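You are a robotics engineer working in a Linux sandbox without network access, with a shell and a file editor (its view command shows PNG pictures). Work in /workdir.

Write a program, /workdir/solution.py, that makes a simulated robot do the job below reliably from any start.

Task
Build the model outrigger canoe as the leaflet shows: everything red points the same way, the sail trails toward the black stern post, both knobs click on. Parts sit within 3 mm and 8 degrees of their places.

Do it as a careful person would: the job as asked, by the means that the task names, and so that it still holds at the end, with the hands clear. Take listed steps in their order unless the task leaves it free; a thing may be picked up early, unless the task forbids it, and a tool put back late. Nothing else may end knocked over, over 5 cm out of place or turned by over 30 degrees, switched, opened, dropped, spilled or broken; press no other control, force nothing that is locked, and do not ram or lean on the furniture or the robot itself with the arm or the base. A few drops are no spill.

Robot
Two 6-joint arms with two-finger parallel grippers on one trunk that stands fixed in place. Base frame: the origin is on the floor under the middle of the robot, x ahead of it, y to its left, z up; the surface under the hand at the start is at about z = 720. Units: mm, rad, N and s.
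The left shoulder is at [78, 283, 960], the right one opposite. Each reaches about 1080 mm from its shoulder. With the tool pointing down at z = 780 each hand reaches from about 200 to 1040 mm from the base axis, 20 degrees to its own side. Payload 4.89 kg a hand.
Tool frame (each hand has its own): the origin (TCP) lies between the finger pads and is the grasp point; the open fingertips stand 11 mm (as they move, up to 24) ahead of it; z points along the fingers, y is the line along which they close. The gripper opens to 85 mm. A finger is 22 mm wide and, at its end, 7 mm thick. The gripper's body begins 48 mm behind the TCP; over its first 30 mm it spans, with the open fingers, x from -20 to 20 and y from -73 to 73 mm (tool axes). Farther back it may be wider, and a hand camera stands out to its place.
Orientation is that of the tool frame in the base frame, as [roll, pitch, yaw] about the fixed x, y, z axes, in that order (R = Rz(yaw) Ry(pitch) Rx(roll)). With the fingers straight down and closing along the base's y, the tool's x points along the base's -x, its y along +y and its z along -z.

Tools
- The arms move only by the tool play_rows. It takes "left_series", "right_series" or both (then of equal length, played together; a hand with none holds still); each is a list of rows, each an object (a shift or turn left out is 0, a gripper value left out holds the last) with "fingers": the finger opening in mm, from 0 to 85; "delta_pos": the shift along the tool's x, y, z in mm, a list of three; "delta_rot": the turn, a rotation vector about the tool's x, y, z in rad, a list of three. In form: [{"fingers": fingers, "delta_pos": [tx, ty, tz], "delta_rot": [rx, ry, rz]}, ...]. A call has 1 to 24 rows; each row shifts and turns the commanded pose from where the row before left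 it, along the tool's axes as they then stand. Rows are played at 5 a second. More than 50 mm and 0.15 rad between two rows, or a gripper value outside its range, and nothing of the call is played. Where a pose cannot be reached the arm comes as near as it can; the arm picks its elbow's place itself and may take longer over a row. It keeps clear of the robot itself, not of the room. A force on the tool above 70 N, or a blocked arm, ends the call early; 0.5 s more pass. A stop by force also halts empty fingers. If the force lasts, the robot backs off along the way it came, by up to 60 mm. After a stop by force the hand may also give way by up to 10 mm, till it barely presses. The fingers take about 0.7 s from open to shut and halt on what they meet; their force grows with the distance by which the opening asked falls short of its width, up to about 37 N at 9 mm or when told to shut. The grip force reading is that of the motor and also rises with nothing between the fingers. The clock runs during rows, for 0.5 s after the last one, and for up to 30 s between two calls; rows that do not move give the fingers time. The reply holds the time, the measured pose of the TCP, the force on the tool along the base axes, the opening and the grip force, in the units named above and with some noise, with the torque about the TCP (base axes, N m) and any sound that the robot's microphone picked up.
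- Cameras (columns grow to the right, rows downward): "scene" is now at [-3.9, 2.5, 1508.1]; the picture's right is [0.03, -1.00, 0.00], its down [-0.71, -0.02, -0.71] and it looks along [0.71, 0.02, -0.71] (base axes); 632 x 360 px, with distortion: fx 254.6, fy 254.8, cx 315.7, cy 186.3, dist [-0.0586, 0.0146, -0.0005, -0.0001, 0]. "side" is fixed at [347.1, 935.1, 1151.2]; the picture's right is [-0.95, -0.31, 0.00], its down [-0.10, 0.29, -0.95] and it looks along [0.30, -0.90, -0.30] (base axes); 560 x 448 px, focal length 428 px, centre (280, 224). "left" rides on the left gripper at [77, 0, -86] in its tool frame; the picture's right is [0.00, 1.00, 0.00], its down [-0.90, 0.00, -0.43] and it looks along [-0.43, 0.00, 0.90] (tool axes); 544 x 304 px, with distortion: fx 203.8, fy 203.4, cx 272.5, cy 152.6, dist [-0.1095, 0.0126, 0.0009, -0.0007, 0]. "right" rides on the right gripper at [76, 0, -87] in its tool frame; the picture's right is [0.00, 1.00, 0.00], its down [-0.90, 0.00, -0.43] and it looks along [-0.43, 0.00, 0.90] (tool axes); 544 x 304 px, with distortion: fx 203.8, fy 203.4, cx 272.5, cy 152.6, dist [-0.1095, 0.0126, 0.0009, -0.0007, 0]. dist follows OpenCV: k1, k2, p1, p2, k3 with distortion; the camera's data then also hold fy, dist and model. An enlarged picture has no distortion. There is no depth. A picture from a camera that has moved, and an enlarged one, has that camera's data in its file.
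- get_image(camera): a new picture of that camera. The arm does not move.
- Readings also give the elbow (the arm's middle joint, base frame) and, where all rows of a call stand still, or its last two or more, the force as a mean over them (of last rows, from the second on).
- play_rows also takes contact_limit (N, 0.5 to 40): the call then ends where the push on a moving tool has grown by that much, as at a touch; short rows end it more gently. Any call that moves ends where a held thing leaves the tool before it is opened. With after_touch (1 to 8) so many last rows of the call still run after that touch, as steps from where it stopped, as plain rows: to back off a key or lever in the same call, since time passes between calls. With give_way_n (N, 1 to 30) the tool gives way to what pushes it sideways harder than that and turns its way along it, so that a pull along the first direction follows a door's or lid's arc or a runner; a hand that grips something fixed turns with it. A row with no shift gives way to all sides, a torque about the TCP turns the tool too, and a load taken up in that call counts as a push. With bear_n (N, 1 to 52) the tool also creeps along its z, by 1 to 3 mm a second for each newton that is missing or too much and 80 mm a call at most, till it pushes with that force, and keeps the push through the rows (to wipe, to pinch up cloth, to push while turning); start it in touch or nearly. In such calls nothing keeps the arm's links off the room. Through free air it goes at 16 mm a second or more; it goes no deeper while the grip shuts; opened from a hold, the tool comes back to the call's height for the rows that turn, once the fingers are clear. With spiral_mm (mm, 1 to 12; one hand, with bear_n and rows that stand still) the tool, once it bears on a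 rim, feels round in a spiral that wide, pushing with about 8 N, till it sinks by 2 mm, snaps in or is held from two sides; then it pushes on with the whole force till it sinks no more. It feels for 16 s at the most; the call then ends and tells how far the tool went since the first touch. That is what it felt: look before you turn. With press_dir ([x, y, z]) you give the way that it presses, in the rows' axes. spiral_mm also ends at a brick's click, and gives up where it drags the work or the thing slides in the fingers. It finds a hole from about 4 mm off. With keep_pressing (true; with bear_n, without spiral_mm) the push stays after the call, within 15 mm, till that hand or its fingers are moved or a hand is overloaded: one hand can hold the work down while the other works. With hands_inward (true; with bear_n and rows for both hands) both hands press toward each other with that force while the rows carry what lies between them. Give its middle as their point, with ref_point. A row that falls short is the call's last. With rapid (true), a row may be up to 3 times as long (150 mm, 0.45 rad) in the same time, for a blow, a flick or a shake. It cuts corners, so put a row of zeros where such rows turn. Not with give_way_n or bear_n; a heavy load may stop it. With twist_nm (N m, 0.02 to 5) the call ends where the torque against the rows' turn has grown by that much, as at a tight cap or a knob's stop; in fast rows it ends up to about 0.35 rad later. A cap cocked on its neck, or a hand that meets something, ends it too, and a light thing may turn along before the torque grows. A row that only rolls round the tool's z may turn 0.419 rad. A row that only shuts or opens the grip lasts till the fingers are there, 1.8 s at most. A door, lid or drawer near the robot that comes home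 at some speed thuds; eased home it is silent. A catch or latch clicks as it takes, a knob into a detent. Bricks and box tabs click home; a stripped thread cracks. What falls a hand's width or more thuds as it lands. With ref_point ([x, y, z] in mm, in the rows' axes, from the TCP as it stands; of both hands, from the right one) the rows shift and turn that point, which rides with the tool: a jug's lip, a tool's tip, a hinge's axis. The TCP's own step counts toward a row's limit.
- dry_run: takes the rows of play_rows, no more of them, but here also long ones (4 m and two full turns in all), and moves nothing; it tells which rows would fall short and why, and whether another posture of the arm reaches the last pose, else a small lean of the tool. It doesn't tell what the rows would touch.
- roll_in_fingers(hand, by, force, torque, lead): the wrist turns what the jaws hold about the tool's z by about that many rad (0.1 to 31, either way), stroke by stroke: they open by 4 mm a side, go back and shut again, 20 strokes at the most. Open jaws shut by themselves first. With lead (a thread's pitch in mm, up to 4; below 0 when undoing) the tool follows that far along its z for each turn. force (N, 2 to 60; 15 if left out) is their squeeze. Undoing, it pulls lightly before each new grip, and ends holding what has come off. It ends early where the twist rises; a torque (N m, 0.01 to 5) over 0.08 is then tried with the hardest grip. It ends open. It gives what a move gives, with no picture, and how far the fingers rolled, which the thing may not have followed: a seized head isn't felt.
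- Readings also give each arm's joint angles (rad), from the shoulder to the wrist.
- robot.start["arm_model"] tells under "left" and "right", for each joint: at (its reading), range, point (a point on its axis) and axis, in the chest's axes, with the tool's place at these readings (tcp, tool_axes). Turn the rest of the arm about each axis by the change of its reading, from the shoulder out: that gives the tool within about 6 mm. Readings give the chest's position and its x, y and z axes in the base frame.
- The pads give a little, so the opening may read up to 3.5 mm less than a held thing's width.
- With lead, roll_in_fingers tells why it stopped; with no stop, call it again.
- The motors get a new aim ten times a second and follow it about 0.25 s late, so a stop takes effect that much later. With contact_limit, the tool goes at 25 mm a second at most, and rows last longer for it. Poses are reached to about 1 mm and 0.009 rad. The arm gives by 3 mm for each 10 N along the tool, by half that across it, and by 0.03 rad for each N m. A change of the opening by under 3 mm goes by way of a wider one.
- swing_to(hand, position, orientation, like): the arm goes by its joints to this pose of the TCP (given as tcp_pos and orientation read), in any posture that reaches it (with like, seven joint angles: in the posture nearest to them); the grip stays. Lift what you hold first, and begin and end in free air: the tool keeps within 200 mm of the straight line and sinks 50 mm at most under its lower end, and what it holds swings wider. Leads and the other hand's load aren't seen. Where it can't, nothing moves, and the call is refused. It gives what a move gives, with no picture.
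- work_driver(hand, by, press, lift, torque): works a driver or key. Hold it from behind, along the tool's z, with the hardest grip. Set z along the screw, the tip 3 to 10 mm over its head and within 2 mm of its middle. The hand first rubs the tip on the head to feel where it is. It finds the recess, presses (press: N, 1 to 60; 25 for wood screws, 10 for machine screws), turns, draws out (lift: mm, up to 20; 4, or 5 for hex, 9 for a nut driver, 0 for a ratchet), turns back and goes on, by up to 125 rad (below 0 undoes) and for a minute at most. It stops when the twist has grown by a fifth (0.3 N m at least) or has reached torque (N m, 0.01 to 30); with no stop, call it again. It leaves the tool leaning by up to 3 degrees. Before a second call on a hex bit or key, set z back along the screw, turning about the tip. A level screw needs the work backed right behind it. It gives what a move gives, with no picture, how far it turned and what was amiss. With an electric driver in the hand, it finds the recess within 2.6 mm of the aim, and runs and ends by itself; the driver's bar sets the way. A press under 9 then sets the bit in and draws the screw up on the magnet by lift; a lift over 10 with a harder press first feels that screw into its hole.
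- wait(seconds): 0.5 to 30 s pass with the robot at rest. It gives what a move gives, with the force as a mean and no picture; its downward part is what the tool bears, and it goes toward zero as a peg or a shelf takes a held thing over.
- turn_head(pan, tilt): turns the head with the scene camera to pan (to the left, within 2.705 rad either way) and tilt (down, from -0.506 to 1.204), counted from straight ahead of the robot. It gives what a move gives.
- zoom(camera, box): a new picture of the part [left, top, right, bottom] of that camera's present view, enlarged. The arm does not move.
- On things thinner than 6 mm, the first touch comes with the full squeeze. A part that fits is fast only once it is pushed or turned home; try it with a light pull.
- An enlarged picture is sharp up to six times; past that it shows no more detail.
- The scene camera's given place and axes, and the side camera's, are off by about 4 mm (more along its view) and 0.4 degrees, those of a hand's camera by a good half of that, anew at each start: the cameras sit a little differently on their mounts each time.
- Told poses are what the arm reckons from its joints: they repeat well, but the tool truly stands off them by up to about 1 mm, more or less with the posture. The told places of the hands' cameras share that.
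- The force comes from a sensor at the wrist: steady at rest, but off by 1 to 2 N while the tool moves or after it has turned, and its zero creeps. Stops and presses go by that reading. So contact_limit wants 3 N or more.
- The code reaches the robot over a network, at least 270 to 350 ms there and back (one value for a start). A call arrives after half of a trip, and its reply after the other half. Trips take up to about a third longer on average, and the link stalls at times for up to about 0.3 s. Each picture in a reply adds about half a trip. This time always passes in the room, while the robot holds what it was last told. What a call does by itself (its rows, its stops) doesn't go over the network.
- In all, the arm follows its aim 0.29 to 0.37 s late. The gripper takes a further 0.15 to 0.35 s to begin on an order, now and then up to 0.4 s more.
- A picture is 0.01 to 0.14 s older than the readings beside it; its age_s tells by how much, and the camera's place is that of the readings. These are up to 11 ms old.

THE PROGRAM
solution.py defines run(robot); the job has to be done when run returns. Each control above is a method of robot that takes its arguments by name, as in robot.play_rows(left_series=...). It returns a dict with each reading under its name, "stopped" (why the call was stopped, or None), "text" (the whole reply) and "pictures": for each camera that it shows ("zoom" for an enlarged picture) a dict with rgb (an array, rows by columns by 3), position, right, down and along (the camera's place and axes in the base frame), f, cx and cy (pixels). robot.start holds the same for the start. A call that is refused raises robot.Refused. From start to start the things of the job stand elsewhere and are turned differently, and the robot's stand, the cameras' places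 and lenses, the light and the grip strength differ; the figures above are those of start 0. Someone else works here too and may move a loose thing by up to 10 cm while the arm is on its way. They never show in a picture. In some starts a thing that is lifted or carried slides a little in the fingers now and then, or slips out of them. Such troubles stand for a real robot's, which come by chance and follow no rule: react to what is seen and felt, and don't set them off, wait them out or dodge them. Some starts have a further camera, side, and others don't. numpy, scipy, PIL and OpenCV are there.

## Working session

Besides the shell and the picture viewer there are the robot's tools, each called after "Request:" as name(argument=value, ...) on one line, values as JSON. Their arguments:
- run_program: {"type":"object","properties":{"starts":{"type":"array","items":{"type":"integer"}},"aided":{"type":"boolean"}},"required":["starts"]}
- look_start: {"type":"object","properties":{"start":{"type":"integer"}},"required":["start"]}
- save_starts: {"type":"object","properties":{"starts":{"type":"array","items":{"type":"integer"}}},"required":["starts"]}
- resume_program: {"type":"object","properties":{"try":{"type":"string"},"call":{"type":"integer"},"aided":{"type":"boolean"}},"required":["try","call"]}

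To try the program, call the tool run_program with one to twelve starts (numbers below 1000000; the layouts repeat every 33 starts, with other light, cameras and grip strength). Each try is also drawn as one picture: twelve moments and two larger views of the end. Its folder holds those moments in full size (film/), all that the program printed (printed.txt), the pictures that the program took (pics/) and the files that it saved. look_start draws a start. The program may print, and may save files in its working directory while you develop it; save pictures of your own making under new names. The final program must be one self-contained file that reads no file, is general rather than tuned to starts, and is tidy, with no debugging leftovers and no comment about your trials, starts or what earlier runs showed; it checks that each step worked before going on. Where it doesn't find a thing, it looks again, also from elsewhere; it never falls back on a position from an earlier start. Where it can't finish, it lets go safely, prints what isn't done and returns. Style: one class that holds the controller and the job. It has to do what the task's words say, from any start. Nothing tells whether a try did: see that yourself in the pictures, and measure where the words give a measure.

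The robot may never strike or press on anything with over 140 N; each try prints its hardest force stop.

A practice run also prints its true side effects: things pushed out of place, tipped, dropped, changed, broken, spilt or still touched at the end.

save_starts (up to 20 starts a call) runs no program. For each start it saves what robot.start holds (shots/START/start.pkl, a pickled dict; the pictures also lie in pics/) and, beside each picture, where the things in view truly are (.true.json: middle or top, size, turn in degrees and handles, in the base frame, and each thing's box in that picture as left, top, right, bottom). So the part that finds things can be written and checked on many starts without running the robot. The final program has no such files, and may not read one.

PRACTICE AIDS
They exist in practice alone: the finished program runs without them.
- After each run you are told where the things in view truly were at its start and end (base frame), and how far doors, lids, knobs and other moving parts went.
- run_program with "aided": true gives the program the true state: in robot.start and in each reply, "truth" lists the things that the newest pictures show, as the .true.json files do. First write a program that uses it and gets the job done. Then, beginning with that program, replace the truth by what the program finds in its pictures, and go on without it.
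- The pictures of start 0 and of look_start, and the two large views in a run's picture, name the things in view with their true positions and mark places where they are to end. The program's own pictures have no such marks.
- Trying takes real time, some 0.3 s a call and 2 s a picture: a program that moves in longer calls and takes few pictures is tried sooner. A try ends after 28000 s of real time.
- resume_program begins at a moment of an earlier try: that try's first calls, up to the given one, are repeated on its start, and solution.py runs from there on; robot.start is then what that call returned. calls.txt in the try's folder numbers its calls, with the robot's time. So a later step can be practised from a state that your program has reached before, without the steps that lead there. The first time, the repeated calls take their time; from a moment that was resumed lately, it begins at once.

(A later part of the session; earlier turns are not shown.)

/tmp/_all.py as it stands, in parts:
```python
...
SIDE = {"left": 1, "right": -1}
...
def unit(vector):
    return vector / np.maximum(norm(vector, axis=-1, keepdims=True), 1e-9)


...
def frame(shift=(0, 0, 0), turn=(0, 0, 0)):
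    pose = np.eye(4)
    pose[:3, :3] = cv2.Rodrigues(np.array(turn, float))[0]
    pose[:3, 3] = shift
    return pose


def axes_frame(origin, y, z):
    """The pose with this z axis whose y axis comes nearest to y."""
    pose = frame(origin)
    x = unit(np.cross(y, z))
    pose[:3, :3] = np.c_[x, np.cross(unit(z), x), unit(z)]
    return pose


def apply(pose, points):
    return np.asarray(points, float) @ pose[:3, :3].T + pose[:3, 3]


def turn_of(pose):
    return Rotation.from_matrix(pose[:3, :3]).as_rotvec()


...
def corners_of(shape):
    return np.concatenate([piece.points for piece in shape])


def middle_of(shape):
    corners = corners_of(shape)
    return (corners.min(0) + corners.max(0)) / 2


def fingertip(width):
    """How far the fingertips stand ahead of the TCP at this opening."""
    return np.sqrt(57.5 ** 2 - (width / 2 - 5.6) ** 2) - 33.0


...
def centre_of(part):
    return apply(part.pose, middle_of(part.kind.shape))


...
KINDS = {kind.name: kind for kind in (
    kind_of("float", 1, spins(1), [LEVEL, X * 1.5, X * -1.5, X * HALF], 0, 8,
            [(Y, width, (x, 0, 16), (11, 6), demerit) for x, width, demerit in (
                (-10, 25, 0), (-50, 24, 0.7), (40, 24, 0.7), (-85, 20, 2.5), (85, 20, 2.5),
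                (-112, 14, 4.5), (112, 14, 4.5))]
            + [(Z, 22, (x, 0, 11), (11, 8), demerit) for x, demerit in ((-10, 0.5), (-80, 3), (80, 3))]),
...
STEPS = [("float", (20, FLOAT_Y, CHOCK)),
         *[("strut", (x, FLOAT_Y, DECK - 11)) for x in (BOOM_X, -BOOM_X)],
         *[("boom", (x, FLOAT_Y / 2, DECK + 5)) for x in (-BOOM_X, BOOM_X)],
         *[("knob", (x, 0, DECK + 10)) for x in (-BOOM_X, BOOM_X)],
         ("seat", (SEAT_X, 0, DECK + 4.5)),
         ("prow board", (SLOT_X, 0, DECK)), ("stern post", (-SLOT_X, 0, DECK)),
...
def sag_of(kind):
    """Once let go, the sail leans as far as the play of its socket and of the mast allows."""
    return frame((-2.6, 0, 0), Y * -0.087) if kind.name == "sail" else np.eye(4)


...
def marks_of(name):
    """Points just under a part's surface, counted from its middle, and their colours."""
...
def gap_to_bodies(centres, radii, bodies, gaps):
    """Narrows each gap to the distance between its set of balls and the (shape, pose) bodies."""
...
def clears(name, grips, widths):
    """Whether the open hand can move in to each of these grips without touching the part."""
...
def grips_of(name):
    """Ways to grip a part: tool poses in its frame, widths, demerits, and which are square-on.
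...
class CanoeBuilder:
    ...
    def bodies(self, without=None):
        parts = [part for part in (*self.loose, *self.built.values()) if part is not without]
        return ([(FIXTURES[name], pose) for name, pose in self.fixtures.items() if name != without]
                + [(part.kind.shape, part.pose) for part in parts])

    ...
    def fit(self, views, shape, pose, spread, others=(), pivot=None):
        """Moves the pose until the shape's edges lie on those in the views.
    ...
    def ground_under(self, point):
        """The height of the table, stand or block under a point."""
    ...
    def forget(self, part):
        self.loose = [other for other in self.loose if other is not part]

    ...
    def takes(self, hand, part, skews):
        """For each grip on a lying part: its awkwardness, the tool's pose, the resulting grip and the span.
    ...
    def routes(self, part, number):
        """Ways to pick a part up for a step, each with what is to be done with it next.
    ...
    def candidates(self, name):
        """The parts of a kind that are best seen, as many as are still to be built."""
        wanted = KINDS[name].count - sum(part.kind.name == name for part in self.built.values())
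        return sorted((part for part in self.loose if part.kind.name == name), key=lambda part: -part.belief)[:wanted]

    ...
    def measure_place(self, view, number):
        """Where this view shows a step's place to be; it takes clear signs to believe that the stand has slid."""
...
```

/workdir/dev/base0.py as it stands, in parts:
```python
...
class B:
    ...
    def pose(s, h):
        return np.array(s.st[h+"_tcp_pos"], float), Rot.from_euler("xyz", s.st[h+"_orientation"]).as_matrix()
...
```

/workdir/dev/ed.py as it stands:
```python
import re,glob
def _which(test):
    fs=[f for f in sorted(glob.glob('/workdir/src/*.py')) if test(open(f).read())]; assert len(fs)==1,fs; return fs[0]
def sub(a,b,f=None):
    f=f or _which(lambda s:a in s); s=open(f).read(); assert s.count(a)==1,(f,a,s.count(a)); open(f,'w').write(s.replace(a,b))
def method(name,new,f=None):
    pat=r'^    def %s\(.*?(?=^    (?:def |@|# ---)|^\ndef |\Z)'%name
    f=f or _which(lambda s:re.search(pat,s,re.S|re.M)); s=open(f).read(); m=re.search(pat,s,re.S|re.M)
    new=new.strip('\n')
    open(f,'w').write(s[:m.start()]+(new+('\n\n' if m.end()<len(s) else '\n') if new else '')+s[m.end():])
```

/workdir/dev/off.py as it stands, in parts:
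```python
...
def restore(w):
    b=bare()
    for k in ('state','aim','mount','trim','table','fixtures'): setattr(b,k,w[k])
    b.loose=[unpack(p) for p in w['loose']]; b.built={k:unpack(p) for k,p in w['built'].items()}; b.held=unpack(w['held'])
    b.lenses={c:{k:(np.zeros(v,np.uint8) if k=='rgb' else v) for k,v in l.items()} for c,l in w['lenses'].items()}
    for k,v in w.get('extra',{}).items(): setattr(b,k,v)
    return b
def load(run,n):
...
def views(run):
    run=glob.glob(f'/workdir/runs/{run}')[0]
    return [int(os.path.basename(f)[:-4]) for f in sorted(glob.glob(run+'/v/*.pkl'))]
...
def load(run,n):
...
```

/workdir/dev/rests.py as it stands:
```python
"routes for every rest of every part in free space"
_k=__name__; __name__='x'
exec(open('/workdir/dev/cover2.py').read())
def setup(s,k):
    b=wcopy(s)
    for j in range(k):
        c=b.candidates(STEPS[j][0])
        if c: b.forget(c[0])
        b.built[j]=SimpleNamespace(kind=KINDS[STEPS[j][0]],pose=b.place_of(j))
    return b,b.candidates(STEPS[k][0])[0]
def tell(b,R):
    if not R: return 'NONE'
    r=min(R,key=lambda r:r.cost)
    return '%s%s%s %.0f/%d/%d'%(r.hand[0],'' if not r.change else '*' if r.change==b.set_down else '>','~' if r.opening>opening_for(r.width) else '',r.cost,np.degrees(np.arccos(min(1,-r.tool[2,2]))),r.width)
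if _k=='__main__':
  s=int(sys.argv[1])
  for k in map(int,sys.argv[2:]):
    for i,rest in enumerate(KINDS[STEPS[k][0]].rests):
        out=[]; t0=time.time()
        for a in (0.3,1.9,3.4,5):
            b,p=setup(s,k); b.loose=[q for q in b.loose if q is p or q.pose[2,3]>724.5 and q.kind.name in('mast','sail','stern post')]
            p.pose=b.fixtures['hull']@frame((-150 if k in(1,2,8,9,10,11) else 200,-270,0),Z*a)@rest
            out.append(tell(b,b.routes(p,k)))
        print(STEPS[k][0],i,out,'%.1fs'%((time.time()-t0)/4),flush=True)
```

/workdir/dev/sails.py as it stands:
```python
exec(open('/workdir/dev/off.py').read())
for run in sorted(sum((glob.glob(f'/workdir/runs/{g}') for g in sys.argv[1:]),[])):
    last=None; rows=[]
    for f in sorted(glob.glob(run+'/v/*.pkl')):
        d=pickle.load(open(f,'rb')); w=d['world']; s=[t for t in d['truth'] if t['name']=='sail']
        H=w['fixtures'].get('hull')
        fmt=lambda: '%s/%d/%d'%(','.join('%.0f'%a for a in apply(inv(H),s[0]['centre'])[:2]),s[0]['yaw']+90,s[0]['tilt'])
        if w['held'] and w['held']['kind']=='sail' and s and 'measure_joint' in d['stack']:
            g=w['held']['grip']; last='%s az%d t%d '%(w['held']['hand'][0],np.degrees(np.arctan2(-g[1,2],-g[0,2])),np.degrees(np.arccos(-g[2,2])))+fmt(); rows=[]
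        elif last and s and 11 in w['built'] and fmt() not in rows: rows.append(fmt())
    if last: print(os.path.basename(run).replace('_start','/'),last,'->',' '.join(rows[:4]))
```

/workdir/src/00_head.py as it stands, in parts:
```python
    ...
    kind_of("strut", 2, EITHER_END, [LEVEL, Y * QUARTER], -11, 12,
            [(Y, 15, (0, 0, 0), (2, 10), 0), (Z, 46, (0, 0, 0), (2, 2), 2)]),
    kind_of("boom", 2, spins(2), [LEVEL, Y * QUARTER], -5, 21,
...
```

View /tmp/m.png

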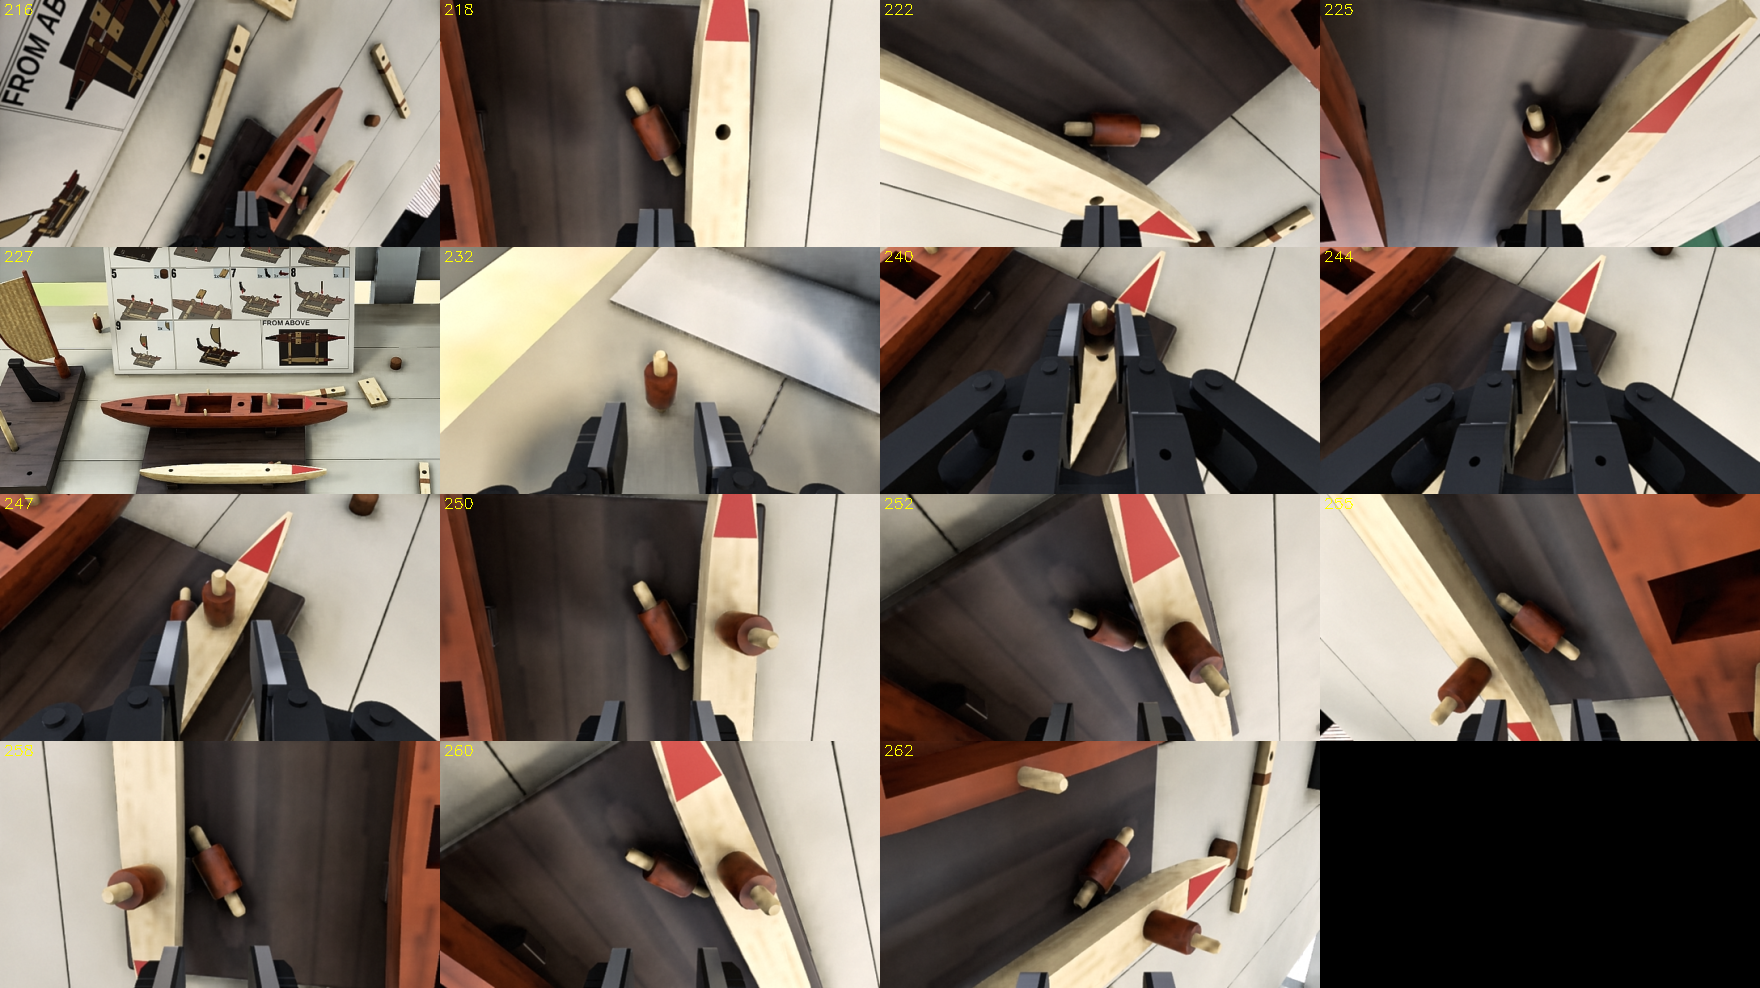

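```bash
cd /workdir && OMP_NUM_THREADS=1 python3 dev/sails.py '01[6-9]*' '02[0-5]*' 2>&1 | sort -k2,2 -k3,3V; cat dev/cover3.py; cat dev/drops.py | head -40
```

```text
023/31 l az4 t46 -24,11/-19/5 -> 
023/64 l az-4 t39 -12,-19/24/2 -> 
023/97 l az-4 t36 -16,-21/22/4 -> 
017/43 l az-29 t40 -11,-2/0/2 -> -28,-1/0/5 -28,-0/0/5
023/21 l az-30 t36 -20,4/-3/3 -> -25,3/-2/5 -26,3/-2/5
019/108 l az-89 t58 -15,1/1/1 -> -25,-2/3/5 -25,-1/3/5
016/13 r az0 t38 -4,1/2/4 -> -28,0/2/5 -28,-2/2/5
016/17 r az0 t39 -15,0/0/1 -> -25,-1/0/5 -26,-0/0/5
016/33 r az0 t40 -13,-0/1/1 -> -25,-1/1/5
016/38 r az0 t38 -15,-0/0/0 -> -27,-1/0/5 -26,-1/0/5 -27,-3/0/5
016/39 r az0 t40 -11,-1/0/1 -> -24,-1/1/5 -25,-1/1/5
016/4 r az0 t40 -14,0/-1/1 -> -25,-1/-1/5 -26,-1/-1/5
016/40 r az0 t39 -14,1/0/1 -> -25,-0/0/5
016/42 r az0 t40 -14,-0/0/0 -> -27,-0/0/5 -27,0/0/5
017/33 r az0 t40 -15,0/0/0 -> -25,1/0/5 -23,2/0/5 -25,2/0/5 -24,1/0/5
017/34 r az0 t40 -14,1/0/1 -> -27,1/0/5 -27,-0/0/5 -27,-1/0/5 -26,1/0/5
017/48 r az0 t40 -16,-0/1/1 -> -27,-0/1/5 -26,-1/1/5 -27,-1/1/5 -28,-2/1/5
017/50 r az0 t40 -11,1/0/0 -> -25,1/0/5 -25,0/0/5 -25,-0/0/5 -24,1/0/5
017/68 r az0 t39 -14,-0/0/0 -> -26,-1/0/5 -26,-2/0/5 -24,1/0/5 -26,-0/0/5
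018/73 r az0 t40 -15,0/0/1 -> -25,-2/1/5 -26,-2/1/5
018/74 r az0 t41 -16,1/0/0 -> -28,1/-2/5 -28,0/-2/5
018/79 r az0 t39 -13,1/0/0 -> -28,-2/2/5 -27,-1/2/5 -29,-3/2/5
018/81 r az0 t40 -13,1/0/0 -> -24,1/0/5 -25,1/0/5 -25,-1/0/5 -24,-0/0/5
018/83 r az0 t40 -14,-1/-1/0 -> -26,-2/0/5 -25,1/0/5 -25,0/0/5
019/103 r az0 t40 -12,2/0/0 -> -26,2/-1/5 -27,2/-1/5
019/110 r az0 t39 -13,1/-1/0 -> -25,1/0/5
023/26 r az0 t40 -13,1/0/0 -> -25,1/0/5 -26,0/0/5 -26,1/0/5
023/59 r az0 t39 -14,-1/0/1 -> -25,-3/0/5 -25,-2/0/5
025/31 r az0 t39 -14,-0/0/1 -> -27,0/0/5 -26,1/0/5 -26,-1/0/5 -26,-0/0/5
019/101 r az29 t40 -13,1/0/0 -> -27,-2/1/5 -26,-1/1/5
019/100 r az-1 t40 -12,2/-2/0 -> -54,-29/-49/88 -52,-30/-49/88
019/105 r az-1 t40 -12,-1/3/0 -> -27,-5/3/5 -26,-4/3/5
017/35 r az-2 t40 -13,-2/1/1 -> -25,0/2/5 -24,1/2/5 -26,-0/2/5 -26,0/2/5
017/46 r az-2 t38 -12,-0/0/1 -> -28,-0/0/5 -27,-1/0/5 -28,-1/0/5 -28,-2/0/5
017/47 r az-22 t49 -14,-2/1/1 -> -25,-1/1/5 -25,-2/1/5 -26,-1/1/5
018/84 r az-27 t59 -14,0/0/0 -> -26,0/-1/5 -27,0/-1/5
016/19 r az-28 t61 -12,-1/-2/1 -> -26,2/-4/5 -25,3/-4/5
017/45 r az-28 t38 -14,-0/-1/1 -> -25,-0/-1/5 -25,0/-1/5 -25,1/-1/5 -26,-0/-1/5
017/52 r az-28 t60 -14,1/-1/1 -> -25,2/-1/5 -26,1/-1/5 -25,1/-1/5
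018/78 r az-28 t38 -14,1/-1/0 -> -28,2/-1/5 -28,1/-1/5 -27,0/-1/5 -27,1/-1/5
016/18 r az-29 t61 -13,-2/-1/1 -> -26,-0/-2/5
016/36 r az-29 t60 -16,2/-2/1 -> -25,3/-2/5
017/51 r az-29 t60 -14,-0/-1/1 -> -28,2/-1/5 -27,2/-1/5 -27,3/-1/5 -27,1/-1/5
018/85 r az-30 t40 -14,2/0/0 -> -25,3/0/5 -26,2/0/5
"hard cases: is there a take?"
_q=__name__; __name__='x'
exec(open('/workdir/dev/rests.py').read())
HARD=[44,74,101,142,176,201,218,220,243,249,268,280,328,333,336,373,386,410,465,494,499,511,551,584,615,703,728,758,771,821,884,885]
def real():
    for run,n in (('013_start19',2),('013_start12',8),('013_start4',8)):
        b=restore(pickle.load(open(f'/workdir/runs/{run}/v/step{n}.w','rb'))); yield run,n,b,b.candidates(STEPS[n][0])[0]
def skewof(r):
    if r is None: return ''
    ts=[turn_of(r.tool@inv(r.part.pose@s@r.grip)) for s in r.part.kind.same]; t=min(ts,key=norm); return 'turn %.2f lean %.2f'%(t[2],norm(t[:2]))
if _q=='__main__':
    cases=[*real(),*[(s,*sample2(s)[1:]) for s in HARD]][int(sys.argv[1])::2]
    for s,k,b,p in cases:
        t0=time.time(); R=b.routes(p,k); m=apply(p.pose,middle_of(p.kind.shape))
        print(s,p.kind.name[:5],apply(inv(b.fixtures['hull']),m)[:2].round(),tell(b,R),skewof(min(R,key=lambda r:r.cost,default=None)),'%.0fs'%(time.time()-t0),flush=True)
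"the dropped-part samples"
_d=__name__
exec(open('/workdir/dev/off.py').read())
def samples():
    out=[]
    for r in sorted(glob.glob('/workdir/runs/015*')):
        for l in open(r+'/log.txt'):
            if 'PHOTOS' in l:
                name,ns,point,fell=eval(l.split('PHOTOS ')[1]); T=[]
                for n in ns: T+=[t for t in pickle.load(open(f'{r}/v/{n:03d}.pkl','rb'))['truth'] if NAMES.get(t['name'],t['name'])==name]
                t=min(T,key=lambda t:norm(np.array(t['centre'])-point),default=None)
                if t and norm((np.array(t['centre'])-point)[:2])<110: out.append(SimpleNamespace(run=os.path.basename(r),name=name,ns=ns,point=np.array(point),fell=np.array(fell),truth=t,centre=np.array(t['centre'])))
    return sorted(out,key=lambda s:list(KINDS).index(s.name))
def crop(b,v,c,rad,size=150,items=()):
    px=b.project(v,c); r=rad*v.f/norm(c-v.pose[:3,3]); k=size/2/r
    im=cv2.warpAffine((v.level[:,:,::-1]**.7*255).astype(np.uint8),np.array([[k,0,size/2-k*px[0]],[0,k,size/2-k*px[1]]]),(size,size),flags=cv2.INTER_CUBIC)
    for sh,P in items:
        for p in np.rint((b.outline(v,sh,P,[])[1]-px)*k+size/2).astype(int):
            if (p>=0).all() and (p<size).all(): im[p[1],p[0]]=(0,255,0)
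    return im
def label(im,text):
    for c,t in (((0,0,0),3),((0,255,255),1)): cv2.putText(im,text,(2,11),0,.38,c,t)
    return im
if _d=='__main__':
    ims=[]
    for i,s in enumerate(samples()):
        b,v,d=load(s.run,s.ns[0]); sh=SHAPES[s.name]
        E=[(norm(apply(p.pose,middle_of(sh))-s.centre),p.belief,p.pose) for p in b.loose if p.kind.name==s.name]; e=min(E,key=lambda e:e[0],default=(999,0,0))
        ims.append(label(crop(b,v,s.centre,np.ptp(corners_of(sh),axis=0).max()*.55+15,150,[(sh,e[2])] if e[0]<60 else []),'%d t%d %s'%(i,s.truth['tilt'],'e%.0f b%.2f'%e[:2] if e[0]<60 else '--')))
    mont(ims,'/tmp/m.png',10); print(len(ims),sorted(int(norm((s.fell-s.centre)[:2])) for s in samples()))
```

```bash
cd /workdir && cat dev/rests.py; cat dev/cover2.py; cat dev/t_slip.py; cat dev/t_res.py
```

```text
"routes for every rest of every part in free space"
_k=__name__; __name__='x'
exec(open('/workdir/dev/cover2.py').read())
def setup(s,k):
    b=wcopy(s)
    for j in range(k):
        c=b.candidates(STEPS[j][0])
        if c: b.forget(c[0])
        b.built[j]=SimpleNamespace(kind=KINDS[STEPS[j][0]],pose=b.place_of(j))
    return b,b.candidates(STEPS[k][0])[0]
def tell(b,R):
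    if not R: return 'NONE'
    r=min(R,key=lambda r:r.cost)
    return '%s%s%s %.0f/%d/%d'%(r.hand[0],'' if not r.change else '*' if r.change==b.set_down else '>','~' if r.opening>opening_for(r.width) else '',r.cost,np.degrees(np.arccos(min(1,-r.tool[2,2]))),r.width)
if _k=='__main__':
  s=int(sys.argv[1])
  for k in map(int,sys.argv[2:]):
    for i,rest in enumerate(KINDS[STEPS[k][0]].rests):
        out=[]; t0=time.time()
        for a in (0.3,1.9,3.4,5):
            b,p=setup(s,k); b.loose=[q for q in b.loose if q is p or q.pose[2,3]>724.5 and q.kind.name in('mast','sail','stern post')]
            p.pose=b.fixtures['hull']@frame((-150 if k in(1,2,8,9,10,11) else 200,-270,0),Z*a)@rest
            out.append(tell(b,b.routes(p,k)))
        print(STEPS[k][0],i,out,'%.1fs'%((time.time()-t0)/4),flush=True)
"synthetic layouts: which relaxations give a take"
_m=__name__; __name__='x'
exec(open('/workdir/dev/cover.py').read())
import copy
_W={}
def wcopy(s):
    if s not in _W:
        b=world(s); H=b.fixtures['hull']
        if 'block' not in b.fixtures: b.fixtures['block']=H@frame((-315,-40,0))
        _W[s]=b
    b=copy.copy(_W[s]); b.loose=[copy.copy(p) for p in b.loose]; b.built={}; b.fixtures=dict(b.fixtures); b.girth=1.0; return b
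def sample2(seed):
    rng=np.random.default_rng(seed)
    while True:
        s,k=int(rng.integers(20)),int(rng.integers(9)); b=wcopy(s); H=b.fixtures['hull']
        c=b.candidates(STEPS[k][0])
        if not c: continue
        p=c[0]; b.forget(p); left=p.kind.name in('strut','prow board')
        for _ in range(200):
            q=apply(H,(rng.uniform(-445,116 if p.kind.name=='strut' else -100) if left else rng.uniform(-36 if p.kind.name!='float' else 300,445),rng.uniform(-325,290),0))
            P=frame(q,Z*rng.uniform(0,7))@p.kind.rests[0]
            if not(417<q[0]<1075 and norm(q[:2])<1123): continue
            C=apply(P,np.r_[corners_of(p.kind.shape),part_balls(p.kind.name)[:,:3]]); C[:,2]=725; ok=True
            for n,sh,g in (('hull',HULL[1],14),('hull',box(0,(-190,190),(-26,26),(0,50)),12),('block',BLOCK[0],1),('rack',RACK[0],21),('leaflet',box(0,(-210,210),(0,193),(0,50)),13)):
                L=apply(inv(b.fixtures[n]),C); ok&=norm(L-np.clip(L,sh.low,sh.high),axis=1).min()>g
            if ok and min(cdist(C[:,:2],apply(o.pose,part_balls(o.kind.name)[:,:3])[:,:2]).min() for o in b.loose)>21:
                for j in range(k):
                    c=b.candidates(STEPS[j][0])
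                    if c: b.forget(c[0])
                    b.built[j]=SimpleNamespace(kind=KINDS[STEPS[j][0]],pose=b.place_of(j))
                p.pose=P; b.loose.append(p); return s,k,b,p
if _m=='__main__':
  n=0
  for seed in range(int(sys.argv[1]),int(sys.argv[2])):
    s,k,b,p=sample2(seed)
    if takes(b,p): n+=1; continue
    r=''; rd=len(p.kind.same)>2
    for b.girth in (1,.85):
        r+=' '+'.G'[takes(b,p)]+'.t'[not rd and any(takes(b,p,t) for t in (.2,-.2,.4,-.4))]+'.T'[not rd and any(takes(b,p,t) for t in (.6,-.6,.8,-.8))]+'.L'[any(takes(b,p,0,t) for t in (.2,-.2))]+'.B'[not rd and any(takes(b,p,u,t) for t in (.2,-.2) for u in (.3,-.3,.6,-.6))]
    b.girth=1; L=b.loose; b.loose=[q for q in L if q.kind.name!='sail']; r+=' '+'.S'[takes(b,p)]; b.loose=L; b.built={}; r+='.E'[takes(b,p)]
    m=apply(p.pose,middle_of(p.kind.shape))
    print(seed,s,p.kind.name[:5],apply(inv(b.fixtures['hull']),m)[:2].round(),int(min(norm((m-arm_root(h))[:2]) for h in SIDE)),r,flush=True)
  print('plain ok',n)
class Job(Job):
    "lets some parts fall early on their way, as real slips do"
    armed = False
    def play(self, hand, rows, **options):
        if self.armed and self.held and hand == self.held.hand and any(f.name == 'travel' for f in traceback.extract_stack()):
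            self.armed = False
            k = min(int(self.dice.uniform(0.03, 0.8) * len(rows)), max(len(rows) - 5, 0))
            rows = rows + [{} for _ in range(k + 9 - len(rows))]
            rows[k]['fingers'] = min(self.held.width + 12, 85); rows[k + 4]['fingers'] = max(self.held.width - SQUEEZE, 0)
            log(self.at(), 'DROPPING', self.held.kind.name, 'row', k, 'of', len(rows))
        return super().play(hand, rows, **options)
    def pick(self, route):
        super().pick(route)
        if self.step in self.doomed: self.doomed.remove(self.step); self.armed = True
    def attempt(self, n):
        self.step = n; return super().attempt(n)
    def work(self):
        self.dice = np.random.default_rng(int(abs(self.tool('left')[0, 3]) * 1000) + int(self.lenses['scene']['rgb'].sum()))
        self.doomed = list(self.dice.choice(12, DROPS, replace=False, p=np.array(WEIGHTS) / sum(WEIGHTS))); super().work()
DROPS = 2
WEIGHTS = [1, .5, .5, .3, .3, .4, .4, 1.5, 1.5, 3, 2, 3]
def run(robot):
    def away(path):
        if 'time_s' not in robot.start:
            f = os.path.dirname(path) + '/%03d.pkl' % int(os.path.basename(path)[2:-2])
            if not os.path.exists(f): return 1e9
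            a, z = pickle.load(open(f, 'rb'))['pic'], robot.start['pictures']['zoom']
            return norm(np.subtract(a['position'], z['position'])) + abs(a['f'] - z['f']) + abs(a['cx'] - z['cx'])
        s = pickle.load(open(path, 'rb'))['state']
        return sum(norm(np.subtract(s[h + '_tcp_pos'], robot.start[h + '_tcp_pos'])) + 50 * norm(np.subtract(s[h + '_joint angles'], robot.start[h + '_joint angles'])) for h in SIDE) + abs(s['time_s'] - robot.start['time_s'])
    path, LAST = min(RESUME, key=lambda r: away(r[0])) if len(RESUME) > 1 else RESUME[0]
    b = Job.__new__(Job); b.robot = Proxy(robot); b.random = np.random.default_rng(0); os.makedirs('v', exist_ok=True)
    b.resume(path); tried = []; log(path)
    try:
        while (n := b.next_step()) is not None and n <= LAST and tried.count(n) < 3:
            tried.append(n); b.attempt(n)
        for hand in SIDE: b.succeeds(b.park, hand)
    except KeyboardInterrupt: print('TIME CAP')
    except Exception:
        log(traceback.format_exc()); print('CRASHED')
```

```bash
cd /workdir && cat > dev/nook.py <<'E'
"parts that have fallen on or beside the stand and the block: is there any take?"
_q=__name__; __name__='x'
exec(open('/workdir/dev/rests.py').read())
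def fallen(seed,k):
    rng=np.random.default_rng(seed*100+k)
    while True:
        s=int(rng.integers(20))
        try: b,p=setup(s,k)
        except IndexError: continue
        H=b.fixtures['hull']; b.forget(p); kind=p.kind
        pts=np.r_[corners_of(kind.shape),marks_of(kind.name)[0]+middle_of(kind.shape)]
        for _ in range(300):
            q=apply(H,(rng.uniform(-200,200),rng.uniform(-165,110),0))
            q[2]=b.ground_under(q)
            P=frame(q,Z*rng.uniform(0,7))@kind.rests[rng.integers(min(2,len(kind.rests)))]
            if gap_to_bodies(apply(P,pts)[None],np.zeros(len(pts)),b.bodies(),np.ones(1))[0]>-0.05:
                p.pose=P; b.loose.append(p); return b,p
def any_take(b,p):
    for askew in (0,0.5,1,1):
        skews=b.random.uniform(-askew,askew,(40 if askew else 1,3))*(0.6,0.27,0.09)
        for hand in SIDE:
            c=b.takes(hand,p,skews)[0]
            if np.isfinite(c).any(): return '~' if askew else '+'
    return ''
if _q=='__main__':
    for k in map(int,sys.argv[2:]):
        t0=time.time(); bad=[]; res=''
        for seed in range(int(sys.argv[1])):
            b,p=fallen(seed,k); r=any_take(b,p); res+=r or '-'
            L=inv(b.fixtures['hull'])@p.pose
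            if not r: bad.append('%d:(%d,%d)'%(seed,*apply(L,middle_of(p.kind.shape))[:2]))
        print(STEPS[k][0],res,' '.join(bad),'%.0fs'%(time.time()-t0),flush=True)
E
export OMP_NUM_THREADS=1; (timeout 560 python3 dev/nook.py 30 2 6 8 3 > /tmp/n1.txt 2>&1 &) ; timeout 560 python3 dev/nook.py 30 7 9 10 > /tmp/n2.txt 2>&1; sleep 5; cat /tmp/n1.txt /tmp/n2.txt
```

```text
strut +++++++-+++++-++++-++++++++-+- 7:(-123,-5) 13:(72,-100) 18:(-12,-12) 27:(-92,-4) 29:(-33,16) 207s
seat +-+-+-~-++-+--+--~+++--++++++- 1:(-8,-26) 3:(69,15) 5:(-105,0) 7:(36,-32) 10:(126,11) 12:(-21,51) 13:(85,-45) 15:(-48,17) 16:(-45,-93) 21:(-128,-29) 22:(57,-30) 29:(72,-54) 112s
stern post -~-++~--+--+++++-+++~++---~-+- 0:(-85,0) 2:(33,23) 6:(-140,-3) 7:(40,-30) 9:(-76,-52) 10:(-69,-151) 16:(136,-48) 23:(78,-153) 24:(66,-35) 25:(110,-23) 27:(140,-25) 29:(-73,-7) 164s
mast ~+++++++-++---+-+~+--+++++++~~ 8:(-75,-9) 11:(23,-22) 12:(-67,-11) 13:(131,-104) 15:(120,32) 19:(-58,-103) 20:(33,-76) 161s
```

```bash
cd /workdir && pkill -f nook.py; python3 - <<'E'
s=open('dev/nook.py').read()
s=s.replace("gap_to_bodies(apply(P,pts)[None],np.zeros(len(pts)),b.bodies(),np.ones(1))[0]>-0.05","gap_to_bodies(apply(P,pts)[None]+Z*0.6,np.full(len(pts),0.3),b.bodies(),np.ones(1))[0]>0")
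s=s.replace("for askew in (0,0.5,1,1):","for askew in (0,0.5,1):")
open('dev/nook.py','w').write(s)
E
export OMP_NUM_THREADS=1; (timeout 500 python3 dev/nook.py 30 2 6 8 > /tmp/n1.txt 2>&1 &) ; timeout 500 python3 dev/nook.py 30 7 9 10 > /tmp/n2.txt 2>&1; sleep 5; cat /tmp/n1.txt /tmp/n2.txt
```

```text
strut ++++++++++++~+++++~+++++++++++  10s
knob ~++++-++~+~+~+++~++++++++~++++ 5:(-45,-38) 78s
prow board ++++++++++++++++~++++++~++++++  19s
seat ++-~++~++++-+++-+~++++-++++-+- 2:(124,-33) 11:(-59,-33) 15:(62,-74) 22:(-66,-55) 27:(-39,-68) 29:(72,-54) 50s
stern post ~++++~+~+++-++-+++++~++++~~++- 11:(119,11) 14:(-13,92) 29:(-175,0) 54s
mast -+++++++-~+++++-+~~+-++++++-+~ 0:(5,-127) 8:(-75,-9) 15:(120,32) 20:(33,-76) 27:(-153,45) 63s
```

```bash
cd /workdir && grep "STEP" runs/023_start31/log.txt | head -5; cat > /tmp/pin.py <<'E'
_q=__name__; __name__='x'
exec(open('/workdir/dev/rests.py').read())
import re
n=[re.match(r'\[(\d+)',l).group(1) for l in open('/workdir/runs/023_start31/log.txt') if 'STEP 2 ' in l][0]
for built in (2,1):
  for tilt in (0,0.25):
    b=restore(pickle.load(open(f'/workdir/runs/023_start31/v/at{n}.w','rb')))
    if built==1: del b.built[1]
    p=b.candidates('strut')[0]
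    axis=np.array([np.sin(0.52)*np.cos(tilt),-np.cos(0.52)*np.cos(tilt),np.sin(tilt)])
    p.pose=axes_frame((643,52,742),Z,axis)
    t0=time.time(); R=b.routes(p,built); print(built,tilt,tell(b,R),'%.0fs'%(time.time()-t0),len(grips_of('strut').poses))
E
OMP_NUM_THREADS=1 python3 /tmp/pin.py
python3 - <<'E'
exec(open('/workdir/dev/ed.py').read())
sub("""[(Y, 15, (0, 0, 0), (2, 10), 0), (Z, 46, (0, 0, 0), (2, 2), 2)]),""","""[(Y, 15, (0, 0, 0), (2, 10), 0), (Z, 46, (0, 0, 0), (2, 2), 2), (Y, 6, (0, 0, 17), (2, 5), 5)]),""")
E
OMP_NUM_THREADS=1 python3 /tmp/pin.py
```

```text
[106 t=339 c=108] STEP 0 float
[125 t=380 c=111] STEP 1 strut
[144 t=423 c=115] STEP 2 strut
[162 t=464 c=118] STEP 3 boom
[216 t=610 c=146] STEP 4 boom
2 0 NONE 56s 162
2 0.25 NONE 56s 162
1 0 NONE 52s 162
1 0.25 NONE 49s 162
2 0 l*~ 31/20/6 18s 208
2 0.25 r*~ 28/24/6 18s 208
1 0 l*~ 31/20/6 18s 208
1 0.25 r*~ 29/24/6 18s 208
```

```bash
cd /workdir && grep -n "def drag" -A32 dev/keep/src_022/30_job.py; grep -n -i "drag" runs/*/log.txt | cut -c1-220 | head -20; grep -h "slipped\|left the tool" runs/02[26]*/printed.txt | cut -c1-90 | sort | uniq -c
```

```text
206:    def drag(self, part):
207-        """Presses the shut fingers on a part that no grip reaches, and drags it toward more room."""
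208-        marks = apply(part.pose, marks_of(part.kind.name)[0] + middle_of(part.kind.shape))
209-        pulls, shares = ring(LEVEL, 45), np.array([0, 0.15, 0.4, 0.7, 1])
210-        swept = (marks + shares[:, None, None, None] * pulls[:, None]).reshape(-1, 1, 3)
211-        tight, wide = (gap_to_bodies(swept, [radius], self.bodies(part), np.full(len(swept), 99.0))
212-                       .reshape(len(shares), len(pulls), -1) for radius in (0, 40))
213-        merits = (wide[-1].mean(1) - (tight < -1).sum((0, 2)) - pulls[:, 0] / 8
214-                  + self.random.uniform(0, 6, len(pulls)))
215-        tools = np.array([axes_frame(mark + Z * 5, self.random.normal(size=3), self.random.normal(-Z, 0.3))
216-                          for mark in np.repeat(marks, 25, 0)]) @ frame(-Z * fingertip(0))
217-        lever = np.repeat(norm(marks - marks.mean(0), axis=1), 25)
218-        for pull, hand in product(pulls[np.argsort(-merits)[:4]], sorted(SIDE, reverse=bool(marks[0, 1] < 0))):
219-            costs = self.awkwardness(hand, LONE, [frame(pull * share) for share in shares], tools,
220-                                     np.full(len(tools), -10), LIFT)[0].mean(0) + lever / 20
221-            if np.isfinite(costs.min()):
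222-                tool = tools[costs.argmin()]
223-                self.park(OTHER[hand])
224-                self.set_fingers(hand, 0)
225-                self.travel(hand, tool @ frame(-Z * BACK_OFF))
226-                self.feel(hand, tool, 4, 4) or self.feel(hand, frame(Z * -9) @ tool, 1, 4)
227-                self.feel(hand, frame(pull - Z) @ self.aim[hand], 3, 7)
228-                self.glide(hand, self.aim[hand] @ frame(-Z * BACK_OFF), 8)
229-                return self.forget(part)
230-
231-    def is_clear(self, hand, tool, opening, without, slack):
232-        """Whether the hand reaches a pose and fits there, give or take some slack."""
233-        balls = hand_balls(opening)
234-        tools = np.array([tool @ frame(-Z * back) for back in (0, BACK_OFF / 2)])
235-        joints = joints_for(hand, tools)[0]
236-        return (np.minimum(joints - JOINT_LOW, JOINT_HIGH - joints).min() > -0.12 and gap_to_bodies(
237-            carried(tools, balls), balls[:, 3], self.bodies(without), np.ones(2)).min() > -slack)
238-
      2 the float has slipped
      1 the left hand was stopped in row 12 (left hand): the held thing left the tool; the command
      1 the right hand was stopped in row 1 (right hand): the held thing left the tool; the comman
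      1 the right hand was stopped in row 10 (right hand): the held thing left the tool; the comma
      1 the right hand was stopped in row 14 (right hand): the held thing left the tool; the comma
      1 the seat has slipped
      1 the strut has slipped
```

```bash
cd /workdir && python3 - <<'E'
exec(open('/workdir/dev/ed.py').read())
sub("""(Y, 6, (0, 0, 17), (2, 5), 5)]),""","""(Y, 6, (0, 0, 23), (3, 9), 5)]),""")
E
cat > /tmp/shut.py <<'E'
exec(open('/workdir/dev/off.py').read())
for name in KINDS:
    g=grips_of(name); ok=clears(name,g.poses,g.widths-6)
    print(name,{float(w):(int((g.widths==w).sum()),int((ok&(g.widths==w)).sum())) for w in set(g.widths)})
g=grips_of('strut'); ok=clears('strut',g.poses,g.widths-6)
for P,w,o,d in list(zip(g.poses,g.widths,ok,g.demerits))[::2]:
    if w==6:
        c=apply(P,[(x,0,fingertip(6)) for x in(-11,0,11)]); print(o,int(np.degrees(np.arctan2(P[0,2],-P[2,2]))),c[:,[0,2]].round(0).tolist(),round(d,1))
E
OMP_NUM_THREADS=1 python3 /tmp/shut.py
```

```text
float {14.0: (116, 110), 20.0: (116, 114), 22.0: (160, 160), 24.0: (100, 100), 25.0: (42, 42)}
strut {6.0: (64, 10), 46.0: (40, 40), 15.0: (122, 122)}
boom {10.0: (34, 34), 14.0: (258, 258)}
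knob {17.0: (40, 40), 19.0: (136, 136)}
seat {62.0: (70, 70), 9.0: (40, 40), 30.0: (114, 114)}
stern post {12.0: (86, 86), 22.5: (98, 88), 14.0: (92, 92), 22.0: (98, 98)}
prow board {17.0: (66, 60), 12.0: (102, 102), 12.5: (166, 166), 76.0: (158, 158)}
mast {10.0: (140, 140)}
sail {18.0: (109, 105), 4.4: (66, 66), 6.6: (111, 71)}
True 0 [[11.0, 13.0], [0.0, 13.0], [-11.0, 13.0]] 5.0
False -10 [[9.0, 11.0], [-2.0, 13.0], [-13.0, 15.0]] 5.0
False -20 [[7.0, 10.0], [-3.0, 14.0], [-14.0, 17.0]] 5.0
False -29 [[5.0, 9.0], [-5.0, 15.0], [-14.0, 20.0]] 5.0
False -40 [[2.0, 9.0], [-6.0, 16.0], [-15.0, 23.0]] 5.0
False -59 [[-1.0, 9.0], [-7.0, 19.0], [-12.0, 29.0]] 5.0
False -70 [[-3.0, 10.0], [-7.0, 21.0], [-10.0, 31.0]] 5.0
False -80 [[-4.0, 11.0], [-5.0, 22.0], [-7.0, 33.0]] 5.0
False -90 [[-4.0, 12.0], [-4.0, 23.0], [-4.0, 34.0]] 5.0
False 160 [[-15.0, 35.0], [-5.0, 31.0], [5.0, 27.0]] 5.9
False 149 [[-14.0, 33.0], [-4.0, 28.0], [5.0, 22.0]] 6.3
False 140 [[-11.0, 36.0], [-3.0, 29.0], [5.0, 22.0]] 6.3
False 130 [[-9.0, 36.0], [-2.0, 27.0], [5.0, 19.0]] 6.1
False 120 [[-6.0, 36.0], [-0.0, 26.0], [5.0, 17.0]] 5.7
False 109 [[-2.0, 35.0], [1.0, 25.0], [5.0, 15.0]] 5.3
False 100 [[2.0, 34.0], [3.0, 24.0], [5.0, 13.0]] 5.0
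False 90 [[4.0, 34.0], [4.0, 23.0], [4.0, 12.0]] 5.0
False 80 [[7.0, 33.0], [5.0, 22.0], [4.0, 11.0]] 5.0
False 80 [[5.0, 33.0], [3.0, 22.0], [2.0, 12.0]] 5.0
False 69 [[10.0, 31.0], [7.0, 21.0], [3.0, 10.0]] 5.0
False 69 [[5.0, 31.0], [1.0, 21.0], [-2.0, 11.0]] 5.3
False 59 [[12.0, 29.0], [7.0, 19.0], [1.0, 9.0]] 5.0
False 59 [[5.0, 29.0], [-0.0, 20.0], [-6.0, 10.0]] 5.7
True 50 [[5.0, 27.0], [-2.0, 19.0], [-9.0, 10.0]] 6.1
False 40 [[15.0, 23.0], [6.0, 16.0], [-2.0, 9.0]] 5.0
True 40 [[5.0, 24.0], [-3.0, 17.0], [-11.0, 10.0]] 6.3
False 30 [[14.0, 20.0], [5.0, 15.0], [-5.0, 9.0]] 5.0
True 30 [[5.0, 24.0], [-4.0, 18.0], [-14.0, 13.0]] 6.3
False 19 [[14.0, 17.0], [3.0, 14.0], [-7.0, 10.0]] 5.0
True 19 [[5.0, 19.0], [-5.0, 15.0], [-15.0, 11.0]] 5.9
False 10 [[13.0, 15.0], [2.0, 13.0], [-9.0, 11.0]] 5.0
False 10 [[5.0, 14.0], [-6.0, 12.0], [-16.0, 10.0]] 5.3
```

```bash
cd /workdir && cat > /tmp/ov.py <<'E'
exec(open('/workdir/dev/off.py').read())
runs=sorted(glob.glob('/workdir/runs/01[6-9]*')+glob.glob('/workdir/runs/02[35]*'))[int(sys.argv[1])::2]
E=[]
for run in runs:
    run=os.path.basename(run); prev=False
    for n in views(run):
        d=pickle.load(open(f'/workdir/runs/{run}/v/{n:03d}.pkl','rb'))
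        hit='verify' in d['stack'] and 'insert' in d['stack'] and 11 in d['world']['built']
        if hit and not prev:
            b,v,d=load(run,n); p=b.built[11]; T={t['name']:t for t in d['truth']+d['truth0'][::-1] if t['name']=='canoe hull'}
            s=[t for t in d['truth'] if t['name']=='sail']; h=[t for t in d['truth'] if t['name']=='canoe hull']
            try: place=b.measure_place(v,11)@sag_of(p.kind)
            except RuntimeError: continue
            out=[]
            for spread in ((1.5,1.5,0.5,0.02,0.02,0.06),(1,1,0.3,0.012,0.012,0.06)):
                f=b.fit([v],p.kind.shape,place,spread,b.bodies(p),place)
                lat=apply(inv(place)@f.pose,middle_of(p.kind.shape))[1]; yaw=np.degrees(turn_of(f.pose@inv(place))[2]); out+=[lat,yaw,f.support]
            if s and h:
                tl,ty=s[0]['centre'][0]-h[0]['centre'][0]-50,s[0]['yaw']+90
                print(run,n,'slant %d'%np.degrees(np.arccos(unit(v.pose[:3,3]-centre_of(p))[2])),'true %d %d'%(tl,ty),'| %.1f %.1f s%.2f | %.1f %.1f s%.2f'%tuple(out),flush=True)
        prev=hit
E
export OMP_NUM_THREADS=1; python3 /tmp/ov.py 0 > /tmp/o0 2>&1 & python3 /tmp/ov.py 1 > /tmp/o1 2>&1; wait; cat /tmp/o0 /tmp/o1 | sort
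```

```text
016_start13 292 slant 0 true -1 2 | -1.1 1.2 s0.63 | -0.8 1.5 s0.53
016_start19 304 slant 0 true 2 -4 | 1.9 -3.2 s0.53 | 1.9 -3.2 s0.53
016_start38 263 slant 0 true -2 0 | -2.1 0.6 s0.53 | -2.0 0.7 s0.51
016_start4 326 slant 0 true -1 -1 | 0.5 -0.7 s0.59 | 0.5 -0.7 s0.59
016_start40 290 slant 0 true -1 0 | -0.8 -0.0 s0.57 | -0.7 -0.0 s0.56
017_start45 295 slant 0 true 0 -1 | 0.2 -1.0 s0.50 | 0.3 -1.0 s0.50
017_start46 265 slant 0 true 0 0 | -0.7 0.9 s0.51 | -0.7 0.8 s0.50
018_start73 355 slant 0 true -2 1 | -1.4 0.7 s0.58 | -1.3 0.8 s0.58
018_start74 348 slant 0 true 1 -2 | 0.9 -2.7 s0.50 | 1.0 -2.7 s0.48
018_start78 347 slant 0 true 2 -1 | 0.4 -0.9 s0.54 | 0.4 -0.9 s0.53
018_start79 454 slant 0 true -2 2 | -1.8 2.1 s0.49 | -1.9 2.0 s0.48
018_start85 391 slant 0 true 1 0 | 0.7 -0.1 s0.44 | 0.7 -0.2 s0.45
019_start103 459 slant 0 true 1 -1 | 1.9 -1.2 s0.47 | 1.3 -1.7 s0.42
023_start26 313 slant 0 true 1 0 | 0.0 0.1 s0.49 | 0.0 0.1 s0.50
023_start59 334 slant 0 true -2 0 | -0.9 1.0 s0.48 | -1.1 0.4 s0.53
```

```bash
cd /workdir && sed -i "s/^runs=.*/runs=[f'\/workdir\/runs\/{r}' for r in ('019_start105','019_start100','023_start21','025_start31','019_start108','016_start36','017_start51','017_start35')][int(sys.argv[1])::2]/; s/if s and h:/if s:/; s/h\[0\]\['centre'\]\[0\]-50/round((b.fixtures['hull'][0,3]-35)\/50)*50-35/" /tmp/ov.py
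export OMP_NUM_THREADS=1; python3 /tmp/ov.py 0 > /tmp/o0 2>&1 & python3 /tmp/ov.py 1 > /tmp/o1 2>&1; wait; cat /tmp/o0 /tmp/o1 | sort
```

```text
016_start36 279 slant 0 true 3 -2 | 2.9 -1.8 s0.49 | 2.8 -1.9 s0.56
017_start35 321 slant 0 true 0 2 | 0.3 1.3 s0.56 | 0.2 1.4 s0.55
017_start51 292 slant 0 true 2 -1 | 2.6 -1.7 s0.46 | 2.5 -1.9 s0.46
019_start100 400 slant 0 true 3 -6 | 3.7 -5.3 s0.54 | 3.6 -5.5 s0.54
019_start100 526 slant 0 true -27 -49 | 6.8 -5.2 s0.21 | 6.8 -5.3 s0.20
019_start105 353 slant 0 true -4 3 | -4.4 3.7 s0.51 | -4.2 3.8 s0.50
019_start108 344 slant 0 true -1 3 | -1.2 2.7 s0.59 | -1.2 2.7 s0.59
023_start21 372 slant 0 true 3 -2 | 4.0 -3.1 s0.48 | 3.2 -3.5 s0.42
025_start31 100 slant 0 true -8 1 | -3.8 1.3 s0.44 | -2.6 2.6 s0.32
025_start31 142 slant 0 true -5 0 | -0.6 0.4 s0.55 | -0.7 0.4 s0.55
```

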